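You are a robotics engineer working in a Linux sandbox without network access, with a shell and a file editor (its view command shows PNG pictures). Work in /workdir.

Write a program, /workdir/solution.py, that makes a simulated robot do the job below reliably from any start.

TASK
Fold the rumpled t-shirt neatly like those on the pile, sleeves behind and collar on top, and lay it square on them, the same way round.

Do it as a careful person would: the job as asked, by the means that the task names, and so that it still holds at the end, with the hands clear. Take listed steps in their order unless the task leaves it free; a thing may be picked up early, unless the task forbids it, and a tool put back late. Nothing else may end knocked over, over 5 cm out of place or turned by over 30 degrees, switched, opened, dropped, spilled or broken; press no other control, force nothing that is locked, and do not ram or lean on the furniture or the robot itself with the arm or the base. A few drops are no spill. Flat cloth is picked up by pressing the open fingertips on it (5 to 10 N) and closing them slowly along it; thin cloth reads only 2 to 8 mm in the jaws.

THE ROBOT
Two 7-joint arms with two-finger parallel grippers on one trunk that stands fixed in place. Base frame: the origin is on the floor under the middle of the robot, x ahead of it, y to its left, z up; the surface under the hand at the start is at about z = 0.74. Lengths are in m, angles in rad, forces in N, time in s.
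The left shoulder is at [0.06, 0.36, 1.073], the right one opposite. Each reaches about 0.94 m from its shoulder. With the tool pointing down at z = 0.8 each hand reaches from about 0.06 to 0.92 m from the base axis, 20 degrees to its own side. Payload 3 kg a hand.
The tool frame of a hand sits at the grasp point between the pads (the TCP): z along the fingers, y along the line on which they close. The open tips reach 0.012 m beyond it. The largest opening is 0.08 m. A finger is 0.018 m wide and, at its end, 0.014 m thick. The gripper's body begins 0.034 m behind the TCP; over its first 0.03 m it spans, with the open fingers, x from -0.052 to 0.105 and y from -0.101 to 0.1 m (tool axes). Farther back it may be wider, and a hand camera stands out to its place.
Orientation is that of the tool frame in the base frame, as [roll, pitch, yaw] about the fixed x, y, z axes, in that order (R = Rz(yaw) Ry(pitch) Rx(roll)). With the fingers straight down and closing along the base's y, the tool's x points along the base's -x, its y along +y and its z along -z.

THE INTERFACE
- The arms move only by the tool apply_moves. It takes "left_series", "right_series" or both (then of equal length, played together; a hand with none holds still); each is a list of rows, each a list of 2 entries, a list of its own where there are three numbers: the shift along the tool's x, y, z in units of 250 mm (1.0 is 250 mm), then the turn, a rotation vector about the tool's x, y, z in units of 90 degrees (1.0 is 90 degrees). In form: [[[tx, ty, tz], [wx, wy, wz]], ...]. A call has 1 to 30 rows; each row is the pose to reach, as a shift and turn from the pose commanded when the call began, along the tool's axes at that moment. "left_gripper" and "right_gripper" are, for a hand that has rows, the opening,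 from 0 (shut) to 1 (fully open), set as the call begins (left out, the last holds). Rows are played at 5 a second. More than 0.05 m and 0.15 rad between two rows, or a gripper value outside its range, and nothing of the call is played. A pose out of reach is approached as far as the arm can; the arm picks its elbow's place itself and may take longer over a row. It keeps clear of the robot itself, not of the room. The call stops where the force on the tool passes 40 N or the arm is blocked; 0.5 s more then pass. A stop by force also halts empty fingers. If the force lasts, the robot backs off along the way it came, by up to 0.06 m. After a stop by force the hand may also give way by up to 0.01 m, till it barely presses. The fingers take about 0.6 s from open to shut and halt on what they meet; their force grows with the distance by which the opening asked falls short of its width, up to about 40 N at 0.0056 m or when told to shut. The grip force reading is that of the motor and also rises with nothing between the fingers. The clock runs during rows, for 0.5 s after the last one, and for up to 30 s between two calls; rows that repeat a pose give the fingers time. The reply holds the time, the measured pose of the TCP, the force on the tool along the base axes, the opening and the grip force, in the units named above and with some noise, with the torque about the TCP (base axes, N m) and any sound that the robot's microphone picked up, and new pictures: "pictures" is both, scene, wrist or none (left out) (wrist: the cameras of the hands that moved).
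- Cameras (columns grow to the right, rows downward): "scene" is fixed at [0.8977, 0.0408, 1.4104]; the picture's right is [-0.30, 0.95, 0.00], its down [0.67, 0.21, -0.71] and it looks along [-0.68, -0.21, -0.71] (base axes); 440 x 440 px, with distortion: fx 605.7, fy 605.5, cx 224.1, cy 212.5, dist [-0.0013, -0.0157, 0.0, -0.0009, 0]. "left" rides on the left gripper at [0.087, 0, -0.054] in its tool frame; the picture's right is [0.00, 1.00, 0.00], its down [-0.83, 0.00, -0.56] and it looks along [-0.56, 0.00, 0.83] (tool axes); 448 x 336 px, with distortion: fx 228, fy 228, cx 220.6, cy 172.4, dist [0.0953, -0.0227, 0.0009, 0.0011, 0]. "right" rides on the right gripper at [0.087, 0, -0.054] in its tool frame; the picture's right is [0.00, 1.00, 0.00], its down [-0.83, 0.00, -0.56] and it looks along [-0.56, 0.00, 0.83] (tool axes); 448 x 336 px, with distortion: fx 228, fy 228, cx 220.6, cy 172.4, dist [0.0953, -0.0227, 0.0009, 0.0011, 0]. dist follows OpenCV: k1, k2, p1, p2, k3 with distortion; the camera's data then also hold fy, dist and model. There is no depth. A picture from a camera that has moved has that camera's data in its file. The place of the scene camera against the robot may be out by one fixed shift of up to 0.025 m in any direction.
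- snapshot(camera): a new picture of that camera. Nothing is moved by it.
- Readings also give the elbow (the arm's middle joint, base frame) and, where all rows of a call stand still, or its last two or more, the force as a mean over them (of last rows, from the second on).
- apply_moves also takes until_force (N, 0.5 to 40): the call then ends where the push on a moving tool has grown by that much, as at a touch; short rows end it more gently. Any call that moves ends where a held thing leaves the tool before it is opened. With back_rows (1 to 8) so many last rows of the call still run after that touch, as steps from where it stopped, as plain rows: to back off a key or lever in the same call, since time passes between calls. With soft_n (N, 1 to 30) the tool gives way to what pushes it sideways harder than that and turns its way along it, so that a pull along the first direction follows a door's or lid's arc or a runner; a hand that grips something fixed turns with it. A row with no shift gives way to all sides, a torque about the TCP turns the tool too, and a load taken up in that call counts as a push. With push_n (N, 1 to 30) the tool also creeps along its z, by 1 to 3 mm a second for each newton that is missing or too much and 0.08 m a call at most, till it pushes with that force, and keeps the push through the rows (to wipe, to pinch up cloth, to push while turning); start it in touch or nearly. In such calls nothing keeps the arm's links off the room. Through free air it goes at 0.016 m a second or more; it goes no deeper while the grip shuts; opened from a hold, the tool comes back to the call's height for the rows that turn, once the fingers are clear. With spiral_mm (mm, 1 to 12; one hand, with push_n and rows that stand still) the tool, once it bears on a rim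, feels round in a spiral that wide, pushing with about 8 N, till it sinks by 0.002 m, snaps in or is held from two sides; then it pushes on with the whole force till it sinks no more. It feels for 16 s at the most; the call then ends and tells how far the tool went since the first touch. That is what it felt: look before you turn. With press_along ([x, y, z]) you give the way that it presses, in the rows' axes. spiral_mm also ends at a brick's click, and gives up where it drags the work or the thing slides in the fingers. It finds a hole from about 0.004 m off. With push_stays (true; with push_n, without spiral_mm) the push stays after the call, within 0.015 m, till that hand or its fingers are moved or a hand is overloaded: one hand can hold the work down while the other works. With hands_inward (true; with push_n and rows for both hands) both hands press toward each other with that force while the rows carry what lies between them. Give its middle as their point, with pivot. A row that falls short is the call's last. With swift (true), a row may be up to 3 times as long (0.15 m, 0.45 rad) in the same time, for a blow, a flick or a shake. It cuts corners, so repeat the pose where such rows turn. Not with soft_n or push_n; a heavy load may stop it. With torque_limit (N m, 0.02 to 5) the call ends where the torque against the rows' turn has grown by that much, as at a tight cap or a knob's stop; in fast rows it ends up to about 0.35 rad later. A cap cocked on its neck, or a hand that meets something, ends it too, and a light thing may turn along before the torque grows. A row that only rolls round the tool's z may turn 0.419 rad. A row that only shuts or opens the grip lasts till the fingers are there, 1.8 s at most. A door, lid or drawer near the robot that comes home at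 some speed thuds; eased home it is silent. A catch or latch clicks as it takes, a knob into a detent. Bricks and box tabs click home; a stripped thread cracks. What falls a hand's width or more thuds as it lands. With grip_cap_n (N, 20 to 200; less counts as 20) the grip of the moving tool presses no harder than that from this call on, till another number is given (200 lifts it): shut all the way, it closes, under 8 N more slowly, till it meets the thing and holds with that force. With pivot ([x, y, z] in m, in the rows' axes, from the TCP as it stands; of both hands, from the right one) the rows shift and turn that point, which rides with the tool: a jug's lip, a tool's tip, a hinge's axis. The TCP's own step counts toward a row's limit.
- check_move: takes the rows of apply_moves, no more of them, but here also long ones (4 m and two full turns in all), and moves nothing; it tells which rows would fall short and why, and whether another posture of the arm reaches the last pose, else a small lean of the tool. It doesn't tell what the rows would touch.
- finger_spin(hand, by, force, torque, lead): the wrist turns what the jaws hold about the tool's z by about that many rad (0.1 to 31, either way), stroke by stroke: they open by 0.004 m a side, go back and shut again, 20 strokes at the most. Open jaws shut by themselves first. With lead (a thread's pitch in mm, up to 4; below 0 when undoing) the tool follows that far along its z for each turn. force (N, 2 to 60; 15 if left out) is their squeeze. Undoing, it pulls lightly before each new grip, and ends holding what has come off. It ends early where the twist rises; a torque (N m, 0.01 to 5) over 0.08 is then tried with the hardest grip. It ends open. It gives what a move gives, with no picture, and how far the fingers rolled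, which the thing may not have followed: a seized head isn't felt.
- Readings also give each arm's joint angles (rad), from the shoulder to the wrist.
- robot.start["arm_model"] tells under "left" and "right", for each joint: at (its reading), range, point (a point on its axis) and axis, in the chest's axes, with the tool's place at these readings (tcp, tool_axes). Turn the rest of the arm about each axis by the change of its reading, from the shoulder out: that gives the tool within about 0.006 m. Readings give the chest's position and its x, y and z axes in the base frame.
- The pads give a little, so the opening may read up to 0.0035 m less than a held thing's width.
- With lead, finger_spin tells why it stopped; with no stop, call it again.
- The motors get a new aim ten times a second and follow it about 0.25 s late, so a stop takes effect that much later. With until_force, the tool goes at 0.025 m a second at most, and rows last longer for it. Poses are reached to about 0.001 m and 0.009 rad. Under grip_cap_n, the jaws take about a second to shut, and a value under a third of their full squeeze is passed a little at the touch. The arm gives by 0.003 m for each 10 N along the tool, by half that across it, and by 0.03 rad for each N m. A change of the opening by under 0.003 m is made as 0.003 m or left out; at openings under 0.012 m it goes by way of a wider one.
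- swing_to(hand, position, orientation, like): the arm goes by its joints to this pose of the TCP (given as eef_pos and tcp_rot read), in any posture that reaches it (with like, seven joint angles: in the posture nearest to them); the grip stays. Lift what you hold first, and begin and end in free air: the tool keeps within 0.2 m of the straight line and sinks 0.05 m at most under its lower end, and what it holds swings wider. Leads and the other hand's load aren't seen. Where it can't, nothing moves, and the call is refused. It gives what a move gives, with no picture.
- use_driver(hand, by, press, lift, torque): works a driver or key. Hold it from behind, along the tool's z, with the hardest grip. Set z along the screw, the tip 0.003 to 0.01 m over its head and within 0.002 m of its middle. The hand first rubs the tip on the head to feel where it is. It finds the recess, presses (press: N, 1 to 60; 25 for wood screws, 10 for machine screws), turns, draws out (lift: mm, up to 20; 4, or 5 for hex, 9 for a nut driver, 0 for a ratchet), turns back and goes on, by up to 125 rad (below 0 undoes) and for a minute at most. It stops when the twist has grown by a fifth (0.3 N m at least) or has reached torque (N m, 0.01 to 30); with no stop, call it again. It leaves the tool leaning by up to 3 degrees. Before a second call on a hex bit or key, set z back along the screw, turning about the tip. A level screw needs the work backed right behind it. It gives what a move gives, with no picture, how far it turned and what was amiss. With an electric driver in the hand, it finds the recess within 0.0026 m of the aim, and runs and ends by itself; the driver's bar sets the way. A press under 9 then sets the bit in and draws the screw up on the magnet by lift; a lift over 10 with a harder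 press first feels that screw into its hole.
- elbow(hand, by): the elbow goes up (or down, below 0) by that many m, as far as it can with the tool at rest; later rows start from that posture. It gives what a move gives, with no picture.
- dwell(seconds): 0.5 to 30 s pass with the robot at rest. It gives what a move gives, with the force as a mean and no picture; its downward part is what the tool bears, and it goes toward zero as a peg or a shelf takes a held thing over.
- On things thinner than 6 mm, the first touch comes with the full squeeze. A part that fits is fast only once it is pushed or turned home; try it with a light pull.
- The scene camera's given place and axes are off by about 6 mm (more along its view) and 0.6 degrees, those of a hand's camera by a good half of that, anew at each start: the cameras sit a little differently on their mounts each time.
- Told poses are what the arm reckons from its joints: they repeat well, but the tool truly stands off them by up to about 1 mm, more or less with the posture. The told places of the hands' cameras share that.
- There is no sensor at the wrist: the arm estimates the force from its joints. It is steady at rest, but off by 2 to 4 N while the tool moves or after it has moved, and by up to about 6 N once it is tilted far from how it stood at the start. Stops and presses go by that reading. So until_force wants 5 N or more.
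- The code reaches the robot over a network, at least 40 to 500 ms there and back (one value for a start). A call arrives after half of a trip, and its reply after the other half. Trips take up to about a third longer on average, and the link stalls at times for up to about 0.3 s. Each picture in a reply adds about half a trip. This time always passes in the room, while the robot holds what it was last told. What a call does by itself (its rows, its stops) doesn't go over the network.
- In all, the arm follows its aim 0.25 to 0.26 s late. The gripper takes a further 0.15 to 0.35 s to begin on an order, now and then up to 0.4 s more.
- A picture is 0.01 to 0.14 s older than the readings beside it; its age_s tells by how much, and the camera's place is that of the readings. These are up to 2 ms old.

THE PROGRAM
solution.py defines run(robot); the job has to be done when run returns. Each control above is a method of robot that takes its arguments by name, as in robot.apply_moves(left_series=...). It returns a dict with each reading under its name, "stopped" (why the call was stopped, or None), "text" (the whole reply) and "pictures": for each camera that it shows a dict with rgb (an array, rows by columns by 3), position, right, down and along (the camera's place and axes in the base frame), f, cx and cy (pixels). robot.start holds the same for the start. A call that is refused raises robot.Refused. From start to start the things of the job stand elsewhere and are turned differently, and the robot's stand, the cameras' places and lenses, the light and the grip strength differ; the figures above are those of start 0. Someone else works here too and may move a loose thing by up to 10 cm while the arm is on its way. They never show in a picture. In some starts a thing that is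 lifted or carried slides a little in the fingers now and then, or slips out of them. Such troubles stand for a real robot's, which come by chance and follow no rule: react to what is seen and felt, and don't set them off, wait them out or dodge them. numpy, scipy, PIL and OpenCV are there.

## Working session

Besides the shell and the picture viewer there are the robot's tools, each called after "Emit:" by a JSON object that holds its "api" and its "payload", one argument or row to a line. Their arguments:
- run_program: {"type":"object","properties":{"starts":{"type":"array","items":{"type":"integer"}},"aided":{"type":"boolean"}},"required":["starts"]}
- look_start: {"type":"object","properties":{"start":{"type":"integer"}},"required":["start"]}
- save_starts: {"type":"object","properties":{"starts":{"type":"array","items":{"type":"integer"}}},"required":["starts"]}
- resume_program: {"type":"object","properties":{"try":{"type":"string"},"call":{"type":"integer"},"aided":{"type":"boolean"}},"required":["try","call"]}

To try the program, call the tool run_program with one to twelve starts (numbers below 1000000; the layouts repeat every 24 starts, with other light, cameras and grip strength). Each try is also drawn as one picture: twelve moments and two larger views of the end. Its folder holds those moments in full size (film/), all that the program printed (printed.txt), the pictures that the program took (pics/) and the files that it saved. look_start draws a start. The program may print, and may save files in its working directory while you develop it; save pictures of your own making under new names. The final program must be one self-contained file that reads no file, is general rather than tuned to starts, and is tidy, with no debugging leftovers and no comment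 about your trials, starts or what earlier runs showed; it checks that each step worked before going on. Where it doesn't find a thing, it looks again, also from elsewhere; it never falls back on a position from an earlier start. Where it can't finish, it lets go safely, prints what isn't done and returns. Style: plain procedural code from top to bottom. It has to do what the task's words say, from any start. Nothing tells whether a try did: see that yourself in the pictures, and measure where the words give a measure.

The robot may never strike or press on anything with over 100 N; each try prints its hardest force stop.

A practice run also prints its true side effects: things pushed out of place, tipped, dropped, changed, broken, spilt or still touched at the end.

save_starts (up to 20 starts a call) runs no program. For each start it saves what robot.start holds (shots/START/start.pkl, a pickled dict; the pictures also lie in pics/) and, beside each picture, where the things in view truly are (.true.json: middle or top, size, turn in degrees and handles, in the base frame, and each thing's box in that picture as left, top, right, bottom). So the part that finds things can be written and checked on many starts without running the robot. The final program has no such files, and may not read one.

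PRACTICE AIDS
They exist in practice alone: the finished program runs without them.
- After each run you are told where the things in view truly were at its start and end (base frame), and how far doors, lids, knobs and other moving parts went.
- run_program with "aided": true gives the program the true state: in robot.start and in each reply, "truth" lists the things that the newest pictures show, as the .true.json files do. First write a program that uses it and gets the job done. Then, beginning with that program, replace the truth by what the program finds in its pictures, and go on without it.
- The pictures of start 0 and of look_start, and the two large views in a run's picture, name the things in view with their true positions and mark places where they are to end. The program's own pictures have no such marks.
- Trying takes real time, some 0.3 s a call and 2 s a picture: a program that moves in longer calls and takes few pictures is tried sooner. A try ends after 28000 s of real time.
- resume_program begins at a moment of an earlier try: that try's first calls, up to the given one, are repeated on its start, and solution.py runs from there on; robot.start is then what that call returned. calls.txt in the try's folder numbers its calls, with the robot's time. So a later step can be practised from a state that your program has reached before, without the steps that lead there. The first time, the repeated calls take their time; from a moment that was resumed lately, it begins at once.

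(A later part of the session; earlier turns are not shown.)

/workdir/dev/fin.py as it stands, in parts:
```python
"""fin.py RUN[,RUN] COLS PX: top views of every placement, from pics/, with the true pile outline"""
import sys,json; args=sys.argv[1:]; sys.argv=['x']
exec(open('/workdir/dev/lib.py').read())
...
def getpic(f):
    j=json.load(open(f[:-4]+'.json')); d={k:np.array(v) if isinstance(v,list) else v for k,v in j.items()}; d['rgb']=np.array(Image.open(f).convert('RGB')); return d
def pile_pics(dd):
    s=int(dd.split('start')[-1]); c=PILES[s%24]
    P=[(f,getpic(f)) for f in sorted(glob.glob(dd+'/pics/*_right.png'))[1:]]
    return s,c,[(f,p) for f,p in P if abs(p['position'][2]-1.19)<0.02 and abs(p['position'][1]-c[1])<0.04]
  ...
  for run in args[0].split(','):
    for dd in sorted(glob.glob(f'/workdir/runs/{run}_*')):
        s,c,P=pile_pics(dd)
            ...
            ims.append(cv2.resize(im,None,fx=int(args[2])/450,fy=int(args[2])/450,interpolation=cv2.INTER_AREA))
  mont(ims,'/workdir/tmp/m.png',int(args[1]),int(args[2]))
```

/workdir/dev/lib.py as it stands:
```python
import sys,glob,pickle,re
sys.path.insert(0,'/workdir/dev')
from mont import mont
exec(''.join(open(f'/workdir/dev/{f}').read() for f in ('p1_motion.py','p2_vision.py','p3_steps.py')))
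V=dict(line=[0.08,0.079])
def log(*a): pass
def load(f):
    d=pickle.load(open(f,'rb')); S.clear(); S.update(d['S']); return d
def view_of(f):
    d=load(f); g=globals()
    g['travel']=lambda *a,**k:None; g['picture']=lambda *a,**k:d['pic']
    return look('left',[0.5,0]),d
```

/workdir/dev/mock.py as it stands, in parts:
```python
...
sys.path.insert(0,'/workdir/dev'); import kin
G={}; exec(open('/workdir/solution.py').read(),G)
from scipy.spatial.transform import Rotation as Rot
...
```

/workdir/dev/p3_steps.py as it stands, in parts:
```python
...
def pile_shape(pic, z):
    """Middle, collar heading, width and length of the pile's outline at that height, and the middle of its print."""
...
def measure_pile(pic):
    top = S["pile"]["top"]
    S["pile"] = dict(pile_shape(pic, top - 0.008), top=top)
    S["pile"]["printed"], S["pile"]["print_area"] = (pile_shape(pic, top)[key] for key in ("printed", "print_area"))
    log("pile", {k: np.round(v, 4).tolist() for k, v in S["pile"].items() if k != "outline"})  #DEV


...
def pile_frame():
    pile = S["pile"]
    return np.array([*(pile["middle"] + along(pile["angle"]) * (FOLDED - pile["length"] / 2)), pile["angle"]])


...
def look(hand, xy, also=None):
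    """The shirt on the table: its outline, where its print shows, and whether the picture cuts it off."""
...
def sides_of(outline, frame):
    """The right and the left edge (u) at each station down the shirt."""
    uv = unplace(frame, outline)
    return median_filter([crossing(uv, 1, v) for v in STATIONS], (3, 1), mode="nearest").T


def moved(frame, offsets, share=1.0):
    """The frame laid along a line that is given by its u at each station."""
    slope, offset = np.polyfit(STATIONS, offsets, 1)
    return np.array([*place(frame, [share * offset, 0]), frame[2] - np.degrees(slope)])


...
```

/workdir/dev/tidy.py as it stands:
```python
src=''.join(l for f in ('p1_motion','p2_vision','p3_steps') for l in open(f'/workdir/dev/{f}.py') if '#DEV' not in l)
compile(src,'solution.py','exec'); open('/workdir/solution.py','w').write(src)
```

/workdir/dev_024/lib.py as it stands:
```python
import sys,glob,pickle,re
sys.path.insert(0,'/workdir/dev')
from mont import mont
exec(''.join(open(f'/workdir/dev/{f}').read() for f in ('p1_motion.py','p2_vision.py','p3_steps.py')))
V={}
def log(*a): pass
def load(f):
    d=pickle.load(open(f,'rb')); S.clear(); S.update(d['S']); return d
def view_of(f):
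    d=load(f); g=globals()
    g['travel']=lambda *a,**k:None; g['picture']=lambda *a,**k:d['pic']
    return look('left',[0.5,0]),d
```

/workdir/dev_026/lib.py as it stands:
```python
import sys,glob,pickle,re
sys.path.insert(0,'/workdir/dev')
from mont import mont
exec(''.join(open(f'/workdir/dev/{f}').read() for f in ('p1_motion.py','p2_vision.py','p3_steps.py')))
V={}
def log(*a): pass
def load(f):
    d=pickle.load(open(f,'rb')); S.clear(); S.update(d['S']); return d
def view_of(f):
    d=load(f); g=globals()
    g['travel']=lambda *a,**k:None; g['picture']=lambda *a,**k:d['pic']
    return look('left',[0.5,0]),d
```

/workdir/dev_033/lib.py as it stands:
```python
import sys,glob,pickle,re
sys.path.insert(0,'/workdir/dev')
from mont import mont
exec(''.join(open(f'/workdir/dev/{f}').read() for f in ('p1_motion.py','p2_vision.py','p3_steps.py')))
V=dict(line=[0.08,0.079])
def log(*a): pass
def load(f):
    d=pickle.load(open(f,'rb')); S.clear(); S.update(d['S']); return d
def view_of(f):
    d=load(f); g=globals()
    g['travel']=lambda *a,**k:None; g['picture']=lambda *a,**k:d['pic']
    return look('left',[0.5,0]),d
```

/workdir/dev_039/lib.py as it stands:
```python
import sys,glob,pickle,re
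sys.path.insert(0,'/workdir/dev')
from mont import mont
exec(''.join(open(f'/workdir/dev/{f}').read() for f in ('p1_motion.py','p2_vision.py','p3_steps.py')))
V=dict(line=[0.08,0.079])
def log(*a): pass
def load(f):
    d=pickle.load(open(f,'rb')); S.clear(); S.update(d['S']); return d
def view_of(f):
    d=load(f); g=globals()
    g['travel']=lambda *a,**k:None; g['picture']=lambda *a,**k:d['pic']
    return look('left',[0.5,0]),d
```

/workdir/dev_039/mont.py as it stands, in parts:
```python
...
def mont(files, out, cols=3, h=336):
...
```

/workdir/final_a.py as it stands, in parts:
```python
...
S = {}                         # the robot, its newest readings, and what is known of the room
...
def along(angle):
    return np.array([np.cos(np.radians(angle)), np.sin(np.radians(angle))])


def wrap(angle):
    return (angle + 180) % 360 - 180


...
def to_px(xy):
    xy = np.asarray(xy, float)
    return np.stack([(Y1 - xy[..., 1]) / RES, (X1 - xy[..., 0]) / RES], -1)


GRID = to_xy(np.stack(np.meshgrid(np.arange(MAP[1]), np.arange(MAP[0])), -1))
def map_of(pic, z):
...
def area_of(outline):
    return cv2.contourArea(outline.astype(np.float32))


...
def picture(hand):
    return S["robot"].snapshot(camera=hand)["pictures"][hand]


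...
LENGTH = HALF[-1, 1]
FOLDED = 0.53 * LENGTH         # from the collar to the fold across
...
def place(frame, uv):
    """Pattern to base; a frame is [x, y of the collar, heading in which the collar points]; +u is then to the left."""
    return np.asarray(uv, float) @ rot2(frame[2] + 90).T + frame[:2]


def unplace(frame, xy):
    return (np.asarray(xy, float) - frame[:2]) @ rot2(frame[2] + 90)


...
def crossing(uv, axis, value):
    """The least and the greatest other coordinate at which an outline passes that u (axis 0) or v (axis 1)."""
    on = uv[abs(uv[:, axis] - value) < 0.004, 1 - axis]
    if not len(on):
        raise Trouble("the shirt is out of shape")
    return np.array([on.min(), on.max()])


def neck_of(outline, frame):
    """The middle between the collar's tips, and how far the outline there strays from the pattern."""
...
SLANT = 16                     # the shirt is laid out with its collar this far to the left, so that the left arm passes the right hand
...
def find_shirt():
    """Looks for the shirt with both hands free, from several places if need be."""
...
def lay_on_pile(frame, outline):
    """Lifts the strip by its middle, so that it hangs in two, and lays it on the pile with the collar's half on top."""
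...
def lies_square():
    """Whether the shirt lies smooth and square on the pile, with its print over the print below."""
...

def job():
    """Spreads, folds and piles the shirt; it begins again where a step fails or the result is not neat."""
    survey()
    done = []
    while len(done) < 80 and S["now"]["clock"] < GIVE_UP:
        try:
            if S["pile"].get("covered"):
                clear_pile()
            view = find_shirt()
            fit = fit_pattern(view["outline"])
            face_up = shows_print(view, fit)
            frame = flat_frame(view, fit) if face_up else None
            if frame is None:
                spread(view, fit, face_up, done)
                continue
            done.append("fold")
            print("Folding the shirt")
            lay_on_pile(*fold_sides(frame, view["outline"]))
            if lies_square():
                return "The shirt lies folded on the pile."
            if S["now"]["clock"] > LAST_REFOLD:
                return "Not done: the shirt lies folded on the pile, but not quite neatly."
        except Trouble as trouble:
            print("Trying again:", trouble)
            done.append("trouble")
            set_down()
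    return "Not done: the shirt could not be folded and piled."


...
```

```bash
cd /workdir; cat > dev/meas.py <<'E'
"""meas.py RUNS: edges of each placed shirt in the pile's frame, and of the strip before it"""
import sys; runs=sys.argv[1].split(','); __name__='x'
exec(open('/workdir/dev/fin.py').read().replace("args=sys.argv[1:];",""))
rows=[]
for run in runs:
  for dd in sorted(glob.glob(f'/workdir/runs/{run}_*')):
    s,c,P=pile_pics(dd); lefts=sorted(glob.glob(dd+'/pics/*_left.png'))
    for (f0,p0),(f1,p1) in zip(P[1::2],P[2::2]):
        S.clear(); S.update(table=0.7415,pile=dict(middle=c,top=0.7985)); measure_pile(p0); pf=pile_frame(); z=0.8185
        own=unplace(pf,S['pile']['outline'])
        out=pile_shape(p1,z)['outline']; uv=unplace(pf,out); seen=pile_shape(p1,z+.008)
        vs=np.arange(0.05,0.205,0.01); E=np.array([crossing(uv,1,v) for v in vs])
        fill=area_of(out)/np.prod(cv2.minAreaRect(out.astype(np.float32))[1])
        pu=unplace(pf,seen['printed'])[0]-unplace(pf,S['pile']['printed'])[0]
        fl=[f for f in lefts if f<f0][-1]; pic=getpic(fl); travel=lambda *a,**k:None; picture=lambda *a:pic
        view=look('left',[.5,0]); o=view['outline']; m,sz,a=cv2.minAreaRect(o.astype(np.float32)); a=wrap(2*(a+90*(sz[1]>sz[0])))/2
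        fr=np.array([*(m+along(a)*max(sz)/2),a]); neck=neck_of(o,fr)[0]; fr=np.array([*neck,a]); fr=moved(fr,sides_of(o,fr).mean(0)); ed=sides_of(o,fr)
        spu=unplace(fr,GRID[view['printed']].mean(0))[0]
        r=[uv[:,0].min(),np.median(E[:,0]),E[-3:,0].mean(),E[-3:,1].mean(),np.median(E[:,1]),uv[:,0].max(),pu,uv[:,1].min(),uv[:,1].max(),unplace(fr,neck)[0],spu,*(ed[1]-ed[0])[[0,5,11]],np.ptp(own[:,0])]
        rows.append(r); print(s,f1[-13:-10],' '.join(f'{1000*x:5.0f}' for x in r),f'fill {fill:.2f} pile {area_of(S["pile"]["outline"])/S["pile"]["width"]/S["pile"]["length"]:.2f}')
print('          Rmax  Rmed  Rbot  Lbot  Lmed  Lmax print  vmin  vmax  neck sprnt  wtop  wmid  whem pileW')
print('mean   ',' '.join(f'{1000*x:5.0f}' for x in np.mean(rows,0))); print('std    ',' '.join(f'{1000*x:5.0f}' for x in np.std(rows,0)))
E
python3 dev/meas.py 040
```

```text
240 140   -98   -88   -79    73    80    84     4    17   227    14     6   170   162   169   172 fill 0.86 pile 0.92
241 133  -100   -96   -89    85    98   100    -0    21   237     3    -0   170   169   168   176 fill 0.88 pile 0.93
242 154  -105   -99   -90    82    92    97   -11    25   233     1    -5   172   173   159   174 fill 0.87 pile 0.93
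243 211   -99   -94   -82    85    91   100   -12     6   233    -2    -7   174   169   161   180 fill 0.87 pile 0.91
244 130  -102   -96   -80    76    81    87    -1    16   227     6     6   166   161   166   176 fill 0.85 pile 0.91
245 168  -104   -97   -81    83    95   104     3    11   231     9     5   170   159   170   180 fill 0.84 pile 0.92
246 151  -101   -92   -84    83    89    99    -4    17   235     2     0   168   167   170   174 fill 0.84 pile 0.92
247 211  -100   -92   -80    83    84    92    11     1   239     6     8   160   155   153   180 fill 0.84 pile 0.93
247 320  -106   -91   -80    71    94   102    17    11   239     8     8   161   166   159   180 fill 0.80 pile 0.93
248 206  -100   -90   -81    84    89    99     2    13   230     5     7   169   168   164   177 fill 0.85 pile 0.91
249 202  -108   -87   -79    81    89   102     3    11   227    -2     1   167   166   166   176 fill 0.82 pile 0.92
249 331  -108   -95   -82    81    88    96     0    11   229     7    -1   162   167   158   176 fill 0.84 pile 0.92
250 147   -95   -86   -76    82    89    98     6    16   237     9     6   167   160   167   176 fill 0.85 pile 0.91
251 180  -111  -102   -90    78    88   101    -7    17   237    10    -1   171   167   162   178 fill 0.83 pile 0.92
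251 291  -105   -98   -84    83    87    93     1    13   233     6     4   166   161   157   178 fill 0.85 pile 0.92
          Rmax  Rmed  Rbot  Lbot  Lmed  Lmax print  vmin  vmax  neck sprnt  wtop  wmid  whem pileW
mean     -103   -94   -83    81    89    97     1    14   233     6     2   168   165   163   177
std         4     4     4     4     5     6     7     6     4     4     5     4     5     5     2
```

```bash
cd /workdir; cat > dev/far2.py <<'E'
"""far2.py RUNDIR 'a=>b' ...: a placement experiment from final_a.py that resumes after the strip's picture"""
import sys; d=sys.argv[1]; subs=sys.argv[2:]; __name__='x'
exec(open('/workdir/dev/fin.py').read().replace("args=sys.argv[1:];",""))
s,c,P=pile_pics('/workdir/runs/'+d)
src=open('/workdir/final_a.py').read()
for x in subs:
    a,b=x.split('=>'); assert a in src,a; src=src.replace(a,b)
src+=f'''
def job():
    S.update(table=0.7415, near={c[0]-0.22}, pile=dict(middle=np.array({c.tolist()}), top=0.7985))
    S["aside"] = max(0.02, {c[1]} + 0.09 + 0.25)
    S["bench"] = np.array([*([max(S["near"] + 0.04, 0.365), S["aside"]] + LENGTH * along(SLANT)), SLANT])
    S["shirt"] = place(S["bench"], [0, 0.24])
    S["pile"].update(angle=0.0, width=0.18, length=0.215)
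    o = find_shirt()["outline"]
    m, sz, a = cv2.minAreaRect(o.astype(np.float32)); a = wrap(2 * (a + 90 * (sz[1] > sz[0]))) / 2
    fr = np.array([*neck_of(o, np.array([*(m + along(a) * max(sz) / 2), a]))[0], a])
    lay_on_pile(moved(fr, sides_of(o, fr).mean(0)), o)
    return lies_square()
'''
open('/workdir/solution.py','w').write(src); compile(src,'s','exec')
L=open(f'/workdir/runs/{d}/calls.txt').read().split('\n'); print([l for l in L if 'snapshot' in l][-5:])
E
python3 dev/far2.py 040_start245 'outward = 34 * along(heading(pile[:2] - shoulder("left")[:2]) - 90)=>outward = -46 * along(pile[2]) + 20 * along(pile[2] - 90)' 'right_lean=22, taut=>right_lean=46, taut' 'through([pair(pile, v, top + up, lean) for=>through([pair(pile, v, top + up, lean, 46 if up > 0.1 else 27) for'; tail -25 runs/040_start245/calls.txt
```

```text
['95 217.5 s snapshot', '107 253.3 s snapshot', '118 285.4 s snapshot', '120 288.6 s snapshot', '134 326.8 s snapshot']
112 270.3 s apply_moves
113 272.1 s apply_moves
114 274.7 s apply_moves
115 277.4 s apply_moves
116 280.4 s apply_moves
117 285.4 s apply_moves
118 285.4 s snapshot
119 288.5 s apply_moves
120 288.6 s snapshot
121 291.9 s swing_to
122 294.4 s swing_to
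123 295.9 s apply_moves
124 298.3 s elbow
125 299.8 s apply_moves
126 301.5 s apply_moves
127 303.3 s apply_moves
128 306.7 s apply_moves
129 310.9 s apply_moves
130 315.5 s apply_moves
131 318.9 s apply_moves
132 321.6 s apply_moves
133 326.7 s apply_moves
134 326.8 s snapshot
135 328.0 s apply_moves
136 330.1 s apply_moves
```

Emit:
{"api": "resume_program", "payload": {
  "try": "040_start245",
  "call": 118,
  "aided": true
}}

```text
start 245: the program ran to its end; ended at 336 s after 20 calls; force stops 3, the hardest at 40 N; side effects: none; picture: runs/041_start245/film.png
truly, at the start (base frame, m): teal t-shirt middle [0.623, 0.12, 0.77], its own corners (two of the hem, then the upper outer ends) [[0.588, 0.13, 0.741], [0.595, 0.189, 0.742], [0.578, 0.151, 0.763], [0.657, 0.121, 0.741]], the middle of its top edge [0.654, 0.185, 0.743], 21% lying open; folded teal t-shirt middle [0.537, -0.292, 0.792], turned -90.0 degrees; folded teal t-shirt middle [0.55, -0.293, 0.771], turned -89.0 degrees; folded teal t-shirt middle [0.541, -0.29, 0.75], turned -91.0 degrees
truly, at the end (base frame, m): teal t-shirt middle [0.522, -0.288, 0.819], its own corners (two of the hem, then the upper outer ends) [[0.602, -0.268, 0.812], [0.603, -0.316, 0.817], [0.566, -0.263, 0.812], [0.589, -0.3, 0.829]], the middle of its top edge [0.637, -0.276, 0.804], 27% lying open; folded teal t-shirt middle [0.537, -0.292, 0.792], turned -90.0 degrees; folded teal t-shirt middle [0.55, -0.293, 0.771], turned -89.0 degrees; folded teal t-shirt middle [0.541, -0.29, 0.75], turned -91.0 degrees
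On the pile: 19.2 x 22.0 cm, 0.1 cm to the left, 1.5 cm short, 98% of the print shows, 3 square cm creased.
True
```

```bash
cd /workdir; python3 dev/far2.py 040_start245 'right_lean=22, taut=0.004=>right_lean=27, taut=0.002'
```

```text
['95 217.5 s snapshot', '107 253.3 s snapshot', '118 285.4 s snapshot', '120 288.6 s snapshot', '134 326.8 s snapshot']
```

Emit:
{"api": "resume_program", "payload": {
  "try": "040_start245",
  "call": 118,
  "aided": true
}}

```text
start 245: the program ran to its end; ended at 334 s after 20 calls; force stops 0; side effects: none; picture: runs/042_start245/film.png
truly, at the start (base frame, m): teal t-shirt middle [0.623, 0.12, 0.77], its own corners (two of the hem, then the upper outer ends) [[0.588, 0.13, 0.741], [0.595, 0.189, 0.742], [0.578, 0.151, 0.763], [0.657, 0.121, 0.741]], the middle of its top edge [0.654, 0.185, 0.743], 21% lying open; folded teal t-shirt middle [0.537, -0.292, 0.792], turned -90.0 degrees; folded teal t-shirt middle [0.55, -0.293, 0.771], turned -89.0 degrees; folded teal t-shirt middle [0.541, -0.29, 0.75], turned -91.0 degrees
truly, at the end (base frame, m): teal t-shirt middle [0.529, -0.291, 0.816], its own corners (two of the hem, then the upper outer ends) [[0.61, -0.238, 0.822], [0.612, -0.357, 0.813], [0.59, -0.26, 0.813], [0.588, -0.307, 0.82]], the middle of its top edge [0.643, -0.285, 0.804], 27% lying open; folded teal t-shirt middle [0.537, -0.292, 0.792], turned -90.0 degrees; folded teal t-shirt middle [0.55, -0.293, 0.771], turned -89.0 degrees; folded teal t-shirt middle [0.541, -0.29, 0.75], turned -91.0 degrees
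On the pile: 20.0 x 22.4 cm, 0.1 cm to the left, 1.3 cm short, 89% of the print shows, 6 square cm creased.
True
```

```bash
cd /workdir; python3 dev/far2.py 040_start245 'right_lean=22, taut=0.004=>right_lean=27, taut=0.004'
```

```text
['95 217.5 s snapshot', '107 253.3 s snapshot', '118 285.4 s snapshot', '120 288.6 s snapshot', '134 326.8 s snapshot']
```

Emit:
{"api": "resume_program", "payload": {
  "try": "040_start245",
  "call": 118,
  "aided": true
}}

```text
start 245: the program ran to its end; ended at 335 s after 20 calls; force stops 0; side effects: none; picture: runs/043_start245/film.png
truly, at the start (base frame, m): teal t-shirt middle [0.623, 0.12, 0.77], its own corners (two of the hem, then the upper outer ends) [[0.588, 0.13, 0.741], [0.595, 0.189, 0.742], [0.578, 0.151, 0.763], [0.657, 0.121, 0.741]], the middle of its top edge [0.654, 0.185, 0.743], 21% lying open; folded teal t-shirt middle [0.537, -0.292, 0.792], turned -90.0 degrees; folded teal t-shirt middle [0.55, -0.293, 0.771], turned -89.0 degrees; folded teal t-shirt middle [0.541, -0.29, 0.75], turned -91.0 degrees
truly, at the end (base frame, m): teal t-shirt middle [0.526, -0.29, 0.815], its own corners (two of the hem, then the upper outer ends) [[0.603, -0.237, 0.824], [0.612, -0.351, 0.815], [0.579, -0.257, 0.81], [0.586, -0.309, 0.816]], the middle of its top edge [0.64, -0.285, 0.804], 28% lying open; folded teal t-shirt middle [0.537, -0.292, 0.792], turned -90.0 degrees; folded teal t-shirt middle [0.55, -0.293, 0.771], turned -89.0 degrees; folded teal t-shirt middle [0.541, -0.29, 0.75], turned -91.0 degrees
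On the pile: 20.2 x 22.0 cm, -0.0 cm to the left, 1.3 cm short, 90% of the print shows, 6 square cm creased.
True
```

```bash
cd /workdir; cat > dev/fin2.py <<'E'
import sys; runs=sys.argv[1].split(','); cols,px=int(sys.argv[2]),int(sys.argv[3]); __name__='x'
exec(open('/workdir/dev/fin.py').read().replace("args=sys.argv[1:];",""))
ims=[]
for run in runs:
    dd=glob.glob(f'/workdir/runs/{run}*')[0]; s,c,P=pile_pics(dd); (f0,p0),(f,p)=P[-2:]
    S.clear(); S.update(table=0.7415,pile=dict(middle=c,top=0.7985)); measure_pile(p0); pf=pile_frame()
    out=pile_shape(p,.8185)['outline']; uv=unplace(pf,out); E=np.array([crossing(uv,1,v) for v in np.arange(0.05,0.205,0.01)])
    print(run,' '.join(f'{1000*x:5.0f}' for x in [uv[:,0].min(),np.median(E[:,0]),E[-3:,0].mean(),E[-3:,1].mean(),np.median(E[:,1]),uv[:,0].max(),uv[:,1].min(),uv[:,1].max()]),'fill %.2f'%(area_of(out)/np.prod(cv2.minAreaRect(out.astype(np.float32))[1])))
    top=map_of(p,0.815); k=3; cc=to_px(c).astype(int)
    im=cv2.resize(top[cc[1]-75:cc[1]+75,cc[0]-72:cc[0]+72],None,fx=k,fy=k,interpolation=cv2.INTER_CUBIC)
    im=np.clip(im*(235/max(np.percentile(im,85),60)),0,255).astype(np.uint8)[:,:,::-1].copy()
    Q=lambda xy:((to_px(xy)-cc+[72,75]+0.5)*k).astype(np.int32)
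    cv2.polylines(im,[Q(place(pf,[[-.0945,0],[.0945,0],[.0945,FOLDED],[-.0945,FOLDED]]))],True,(0,0,255),1)
    cv2.putText(im,run,(2,22),0,0.8,(0,0,255),2); ims.append(cv2.resize(im,None,fx=px/450,fy=px/450,interpolation=cv2.INTER_AREA))
mont(ims,'/workdir/tmp/m.png',cols,px)
E
python3 dev/fin2.py 040_start245,041,042,043 4 450; cat runs/041_start245/calls.txt | tail -22
```

```text
040_start245  -104   -97   -81    83    95   104    11   231 fill 0.84
117 285.4 s apply_moves
118 285.4 s snapshot
119 286.7 s apply_moves
120 286.8 s snapshot
121 289.9 s apply_moves
122 290.0 s snapshot
123 293.1 s swing_to
124 295.7 s swing_to
125 297.6 s apply_moves
126 300.1 s elbow
127 302.4 s apply_moves
128 304.1 s apply_moves
129 306.0 s apply_moves
130 311.8 s apply_moves
131 316.0 s apply_moves
132 320.6 s apply_moves
133 324.0 s apply_moves
134 326.7 s apply_moves
135 331.9 s apply_moves
136 332.0 s snapshot
137 333.1 s apply_moves
138 335.6 s apply_movesTraceback (most recent call last):
  File "/workdir/dev/fin2.py", line 5, in <module>
    dd=glob.glob(f'/workdir/runs/{run}*')[0]; s,c,P=pile_pics(dd); (f0,p0),(f,p)=P[-2:]
                                                                   ^^^^^^^^^^^^^
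ValueError: not enough values to unpack (expected 2, got 1)
```

View /workdir/tmp/m.png

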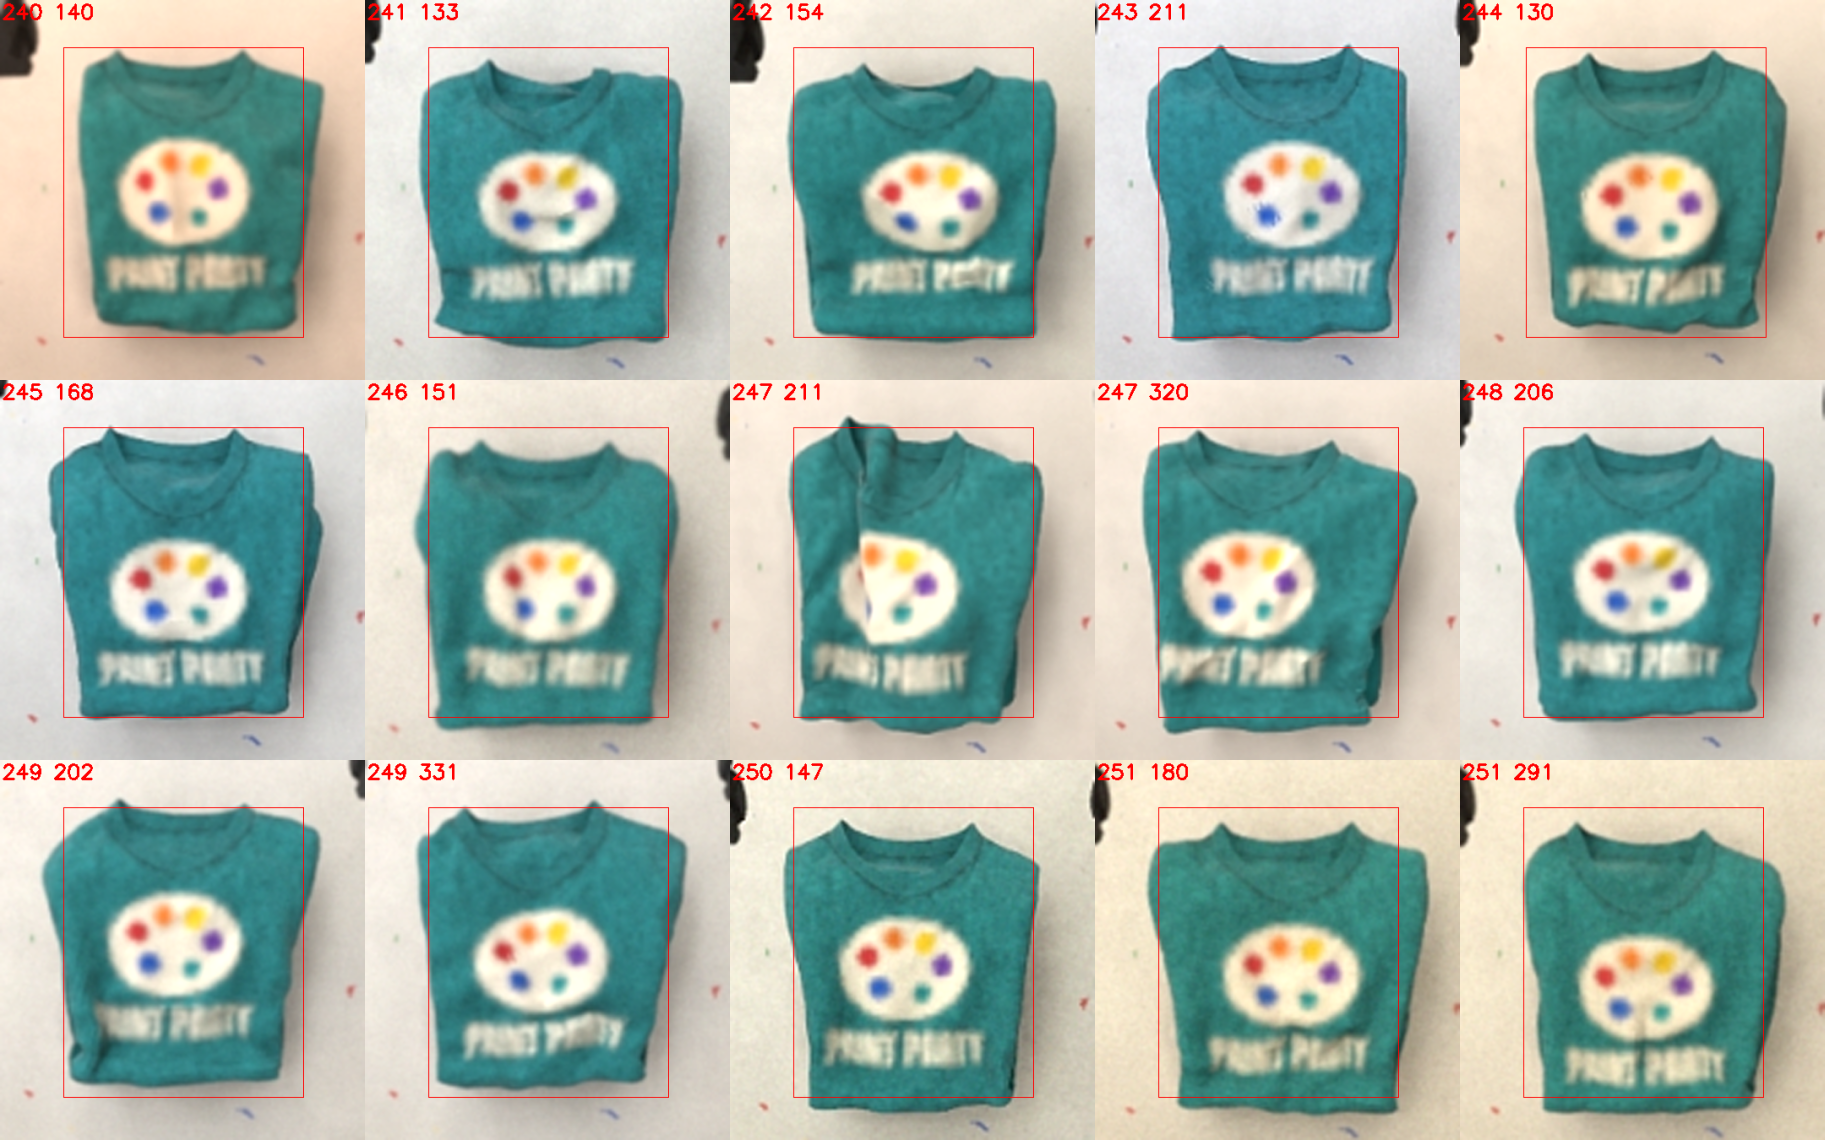

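```bash
cd /workdir; sed -i "s#_right.png'))\[1:\]\]#_right.png'))]#" dev/fin.py; python3 dev/far2.py 040_start245 'outward = 34 * along(heading(pile[:2] - shoulder("left")[:2]) - 90)=>outward = -58 * along(pile[2]) + 10 * along(pile[2] - 90)' 'right_lean=22, taut=>right_lean=58, taut' 'through([pair(pile, v, top + up, lean) for=>through([pair(pile, v, top + up, lean, 58 if up > 0.1 else 27) for'
```

```text
['95 217.5 s snapshot', '107 253.3 s snapshot', '118 285.4 s snapshot', '120 288.6 s snapshot', '134 326.8 s snapshot']
```

Emit:
{"api": "resume_program", "payload": {
  "try": "040_start245",
  "call": 118,
  "aided": true
}}

```text
start 245: the program ran to its end; ended at 335 s after 20 calls; force stops 0; side effects: none; picture: runs/044_start245/film.png
truly, at the start (base frame, m): teal t-shirt middle [0.623, 0.12, 0.77], its own corners (two of the hem, then the upper outer ends) [[0.588, 0.13, 0.741], [0.595, 0.189, 0.742], [0.578, 0.151, 0.763], [0.657, 0.121, 0.741]], the middle of its top edge [0.654, 0.185, 0.743], 21% lying open; folded teal t-shirt middle [0.537, -0.292, 0.792], turned -90.0 degrees; folded teal t-shirt middle [0.55, -0.293, 0.771], turned -89.0 degrees; folded teal t-shirt middle [0.541, -0.29, 0.75], turned -91.0 degrees
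truly, at the end (base frame, m): teal t-shirt middle [0.523, -0.293, 0.82], its own corners (two of the hem, then the upper outer ends) [[0.584, -0.287, 0.809], [0.617, -0.337, 0.809], [0.57, -0.255, 0.809], [0.585, -0.316, 0.834]], the middle of its top edge [0.634, -0.282, 0.804], 25% lying open; folded teal t-shirt middle [0.537, -0.292, 0.792], turned -90.0 degrees; folded teal t-shirt middle [0.55, -0.293, 0.771], turned -89.0 degrees; folded teal t-shirt middle [0.541, -0.29, 0.75], turned -91.0 degrees
On the pile: 18.4 x 21.8 cm, 0.3 cm to the left, 1.4 cm short, 95% of the print shows, 4 square cm creased.
True
```

```bash
cd /workdir; python3 dev/fin2.py 040_start245,041,042,043,044 5 380
```

```text
040_start245  -104   -97   -81    83    95   104    11   231 fill 0.84
041   -92   -88   -81    82    91   100    13   233 fill 0.87
042  -100   -94   -80    81    91   100     5   229 fill 0.84
043  -100   -91   -81    83    89   102     9   229 fill 0.84
044   -92   -87   -80    82    86    92    13   231 fill 0.88
```

View /workdir/tmp/m.png

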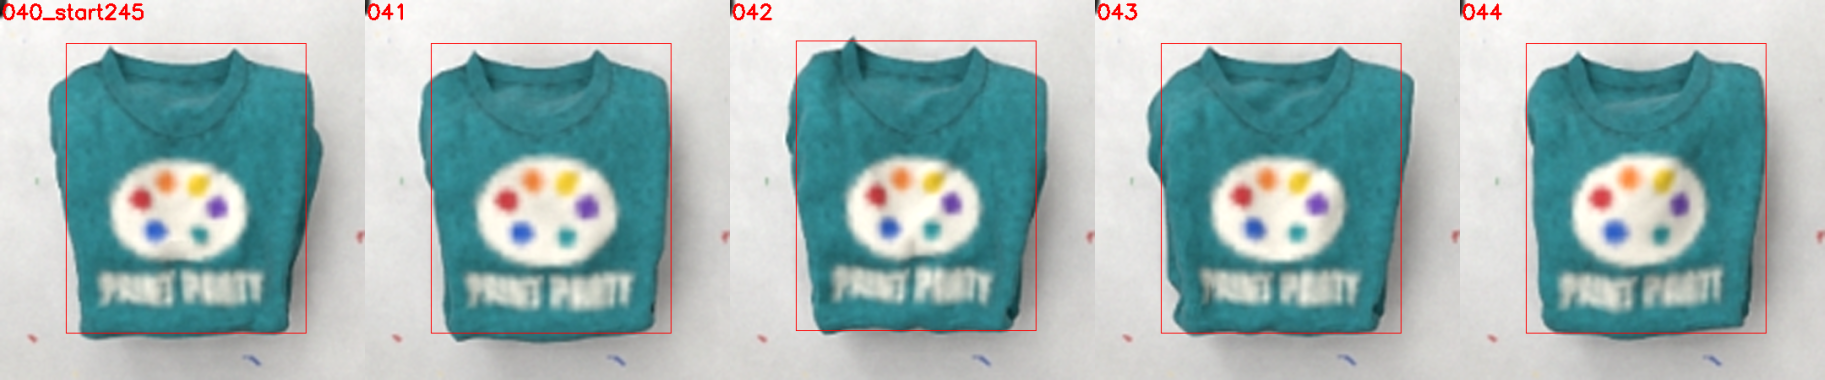

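```bash
cd /workdir; python3 - <<'E'
import pickle,glob
for f in sorted(glob.glob('runs/0[23][36789]_*/*_end_*.pkl')+glob.glob('runs/03[45]_*/*_end_*.pkl'))+sorted(glob.glob('runs/033_start85/*_side*.pkl'))+sorted(glob.glob('runs/033_start85/*_laid*.pkl')):
    d=pickle.load(open(f,'rb'))
    for t in d['truth'] or []:
        if 'folded' not in t['name']: print(f[5:],t['centre'][2],t['top_z'],t['lies_open'])
E
ls runs/044_start245/pics
```

```text
023_start6/03_end_r.pkl 0.823 0.854 0.24
026_start114/17_end_r.pkl 0.815 0.842 0.26
026_start114/18_end_r.pkl 0.816 0.85 0.29
026_start73/13_end_r.pkl 0.817 0.845 0.26
026_start73/14_end_r.pkl 0.817 0.843 0.27
026_start74/14_end_r.pkl 0.818 0.852 0.26
026_start74/15_end_r.pkl 0.818 0.864 0.3
026_start78/16_end_r.pkl 0.82 0.849 0.26
026_start89/15_end_r.pkl 0.816 0.836 0.27
152_left.json
152_left.png
154_left.json
154_left.png
156_right.json
156_right.png
172_right.json
172_right.pngTraceback (most recent call last):
  File "<stdin>", line 5, in <module>
KeyError: 'top_z'
```

```bash
cd /workdir; python3 - <<'E'
import pickle,glob
for f in sorted(glob.glob('runs/0[23][36789]_*/*_end_*.pkl')+glob.glob('runs/03[45]_*/*_end_*.pkl'))+sorted(glob.glob('runs/033_start85/*_side*.pkl'))+sorted(glob.glob('runs/033_start85/*_laid*.pkl')):
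    d=pickle.load(open(f,'rb'))
    for t in d['truth'] or []:
        if 'folded' not in t['name'] and 'top_z' in t: print(f[5:],t['centre'][2],t['top_z'],t['lies_open'])
E
```

```text
023_start6/03_end_r.pkl 0.823 0.854 0.24
026_start114/17_end_r.pkl 0.815 0.842 0.26
026_start114/18_end_r.pkl 0.816 0.85 0.29
026_start73/13_end_r.pkl 0.817 0.845 0.26
026_start73/14_end_r.pkl 0.817 0.843 0.27
026_start74/14_end_r.pkl 0.818 0.852 0.26
026_start74/15_end_r.pkl 0.818 0.864 0.3
026_start78/16_end_r.pkl 0.82 0.849 0.26
026_start89/15_end_r.pkl 0.816 0.836 0.27
026_start90/15_end_r.pkl 0.82 0.845 0.24
026_start90/16_end_r.pkl 0.819 0.845 0.24
026_start97/19_end_r.pkl 0.816 0.851 0.26
026_start97/20_end_r.pkl 0.816 0.847 0.29
026_start98/18_end_r.pkl 0.812 0.838 0.27
026_start98/19_end_r.pkl 0.816 0.848 0.29
027_start73/02_end_r.pkl 0.819 0.843 0.26
028_start73/02_end_r.pkl 0.818 0.844 0.26
029_start73/02_end_r.pkl 0.817 0.847 0.27
033_start113/13_end_r.pkl 0.818 0.846 0.25
033_start119/13_end_r.pkl 0.82 0.857 0.27
033_start121/12_end_r.pkl 0.819 0.851 0.26
033_start121/21_end_r.pkl 0.819 0.857 0.26
033_start122/18_end_r.pkl 0.821 0.851 0.26
033_start138/13_end_r.pkl 0.825 0.865 0.22
033_start143/13_end_r.pkl 0.822 0.855 0.25
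033_start145/12_end_r.pkl 0.822 0.856 0.24
033_start146/15_end_r.pkl 0.824 0.861 0.24
033_start85/14_end_r.pkl 0.817 0.841 0.26
033_start96/16_end_r.pkl 0.816 0.841 0.26
034_start73/03_end_r.pkl 0.817 0.844 0.26
035_start73/02_end_r.pkl 0.818 0.85 0.26
036_start73/02_end_r.pkl 0.819 0.849 0.27
037_start73/01_end_r.pkl 0.752 0.777 0.28
038_start73/01_end_r.pkl 0.753 0.782 0.29
039_start73/02_end_r.pkl 0.817 0.845 0.28
033_start85/11_side_l.pkl 0.746 0.768 0.71
033_start85/12_side_l.pkl 0.747 0.763 0.49
033_start85/03_laid_l.pkl 0.77 0.818 0.21
033_start85/08_laid_l.pkl 0.745 0.769 0.64
033_start85/09_laid_l.pkl 0.745 0.77 0.84
033_start85/10_laid_l.pkl 0.745 0.77 0.9
033_start85/15_laid_l.pkl 0.762 0.812 0.26
```

```bash
cd /workdir; python3 dev/tidy.py; diff solution.py final_a.py && echo same; wc -l solution.py; cat dev/far2.py; ls dev; ls | tail -30
```

```text
same
973 solution.py
"""far2.py RUNDIR 'a=>b' ...: a placement experiment from final_a.py that resumes after the strip's picture"""
import sys; d=sys.argv[1]; subs=sys.argv[2:]; __name__='x'
exec(open('/workdir/dev/fin.py').read().replace("args=sys.argv[1:];",""))
s,c,P=pile_pics('/workdir/runs/'+d)
src=open('/workdir/final_a.py').read()
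for x in subs:
    a,b=x.split('=>'); assert a in src,a; src=src.replace(a,b)
src+=f'''
def job():
    S.update(table=0.7415, near={c[0]-0.22}, pile=dict(middle=np.array({c.tolist()}), top=0.7985))
    S["aside"] = max(0.02, {c[1]} + 0.09 + 0.25)
    S["bench"] = np.array([*([max(S["near"] + 0.04, 0.365), S["aside"]] + LENGTH * along(SLANT)), SLANT])
    S["shirt"] = place(S["bench"], [0, 0.24])
    S["pile"].update(angle=0.0, width=0.18, length=0.215)
    o = find_shirt()["outline"]
    m, sz, a = cv2.minAreaRect(o.astype(np.float32)); a = wrap(2 * (a + 90 * (sz[1] > sz[0]))) / 2
    fr = np.array([*neck_of(o, np.array([*(m + along(a) * max(sz) / 2), a]))[0], a])
    lay_on_pile(moved(fr, sides_of(o, fr).mean(0)), o)
    return lies_square()
'''
open('/workdir/solution.py','w').write(src); compile(src,'s','exec')
L=open(f'/workdir/runs/{d}/calls.txt').read().split('\n'); print([l for l in L if 'snapshot' in l][-5:])
build.py
e1.py
e2.py
e3.py
endshow.py
exp.sh
expshow.py
far.py
far2.py
fin.py
fin2.py
fit.py
fitshow.py
kin.py
lib.py
meas.py
mock.py
mont.py
old_p3.txt
p1_motion.py
p2_vision.py
p3_steps.py
p9_dev.py
planshow.py
seq.sh
show.py
t1.py
t2.py
t3.py
t4.py
t5.py
t6.py
tidy.py
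tr.py
variants.py
x_exp.py
x_far.py
x_fin.py
x_pinch.py
x_probe.py
x_swing.py
dev
dev_024
dev_026
dev_033
dev_039
final_a.py
pics
runs
shots
solution.py
start0
tmp
```

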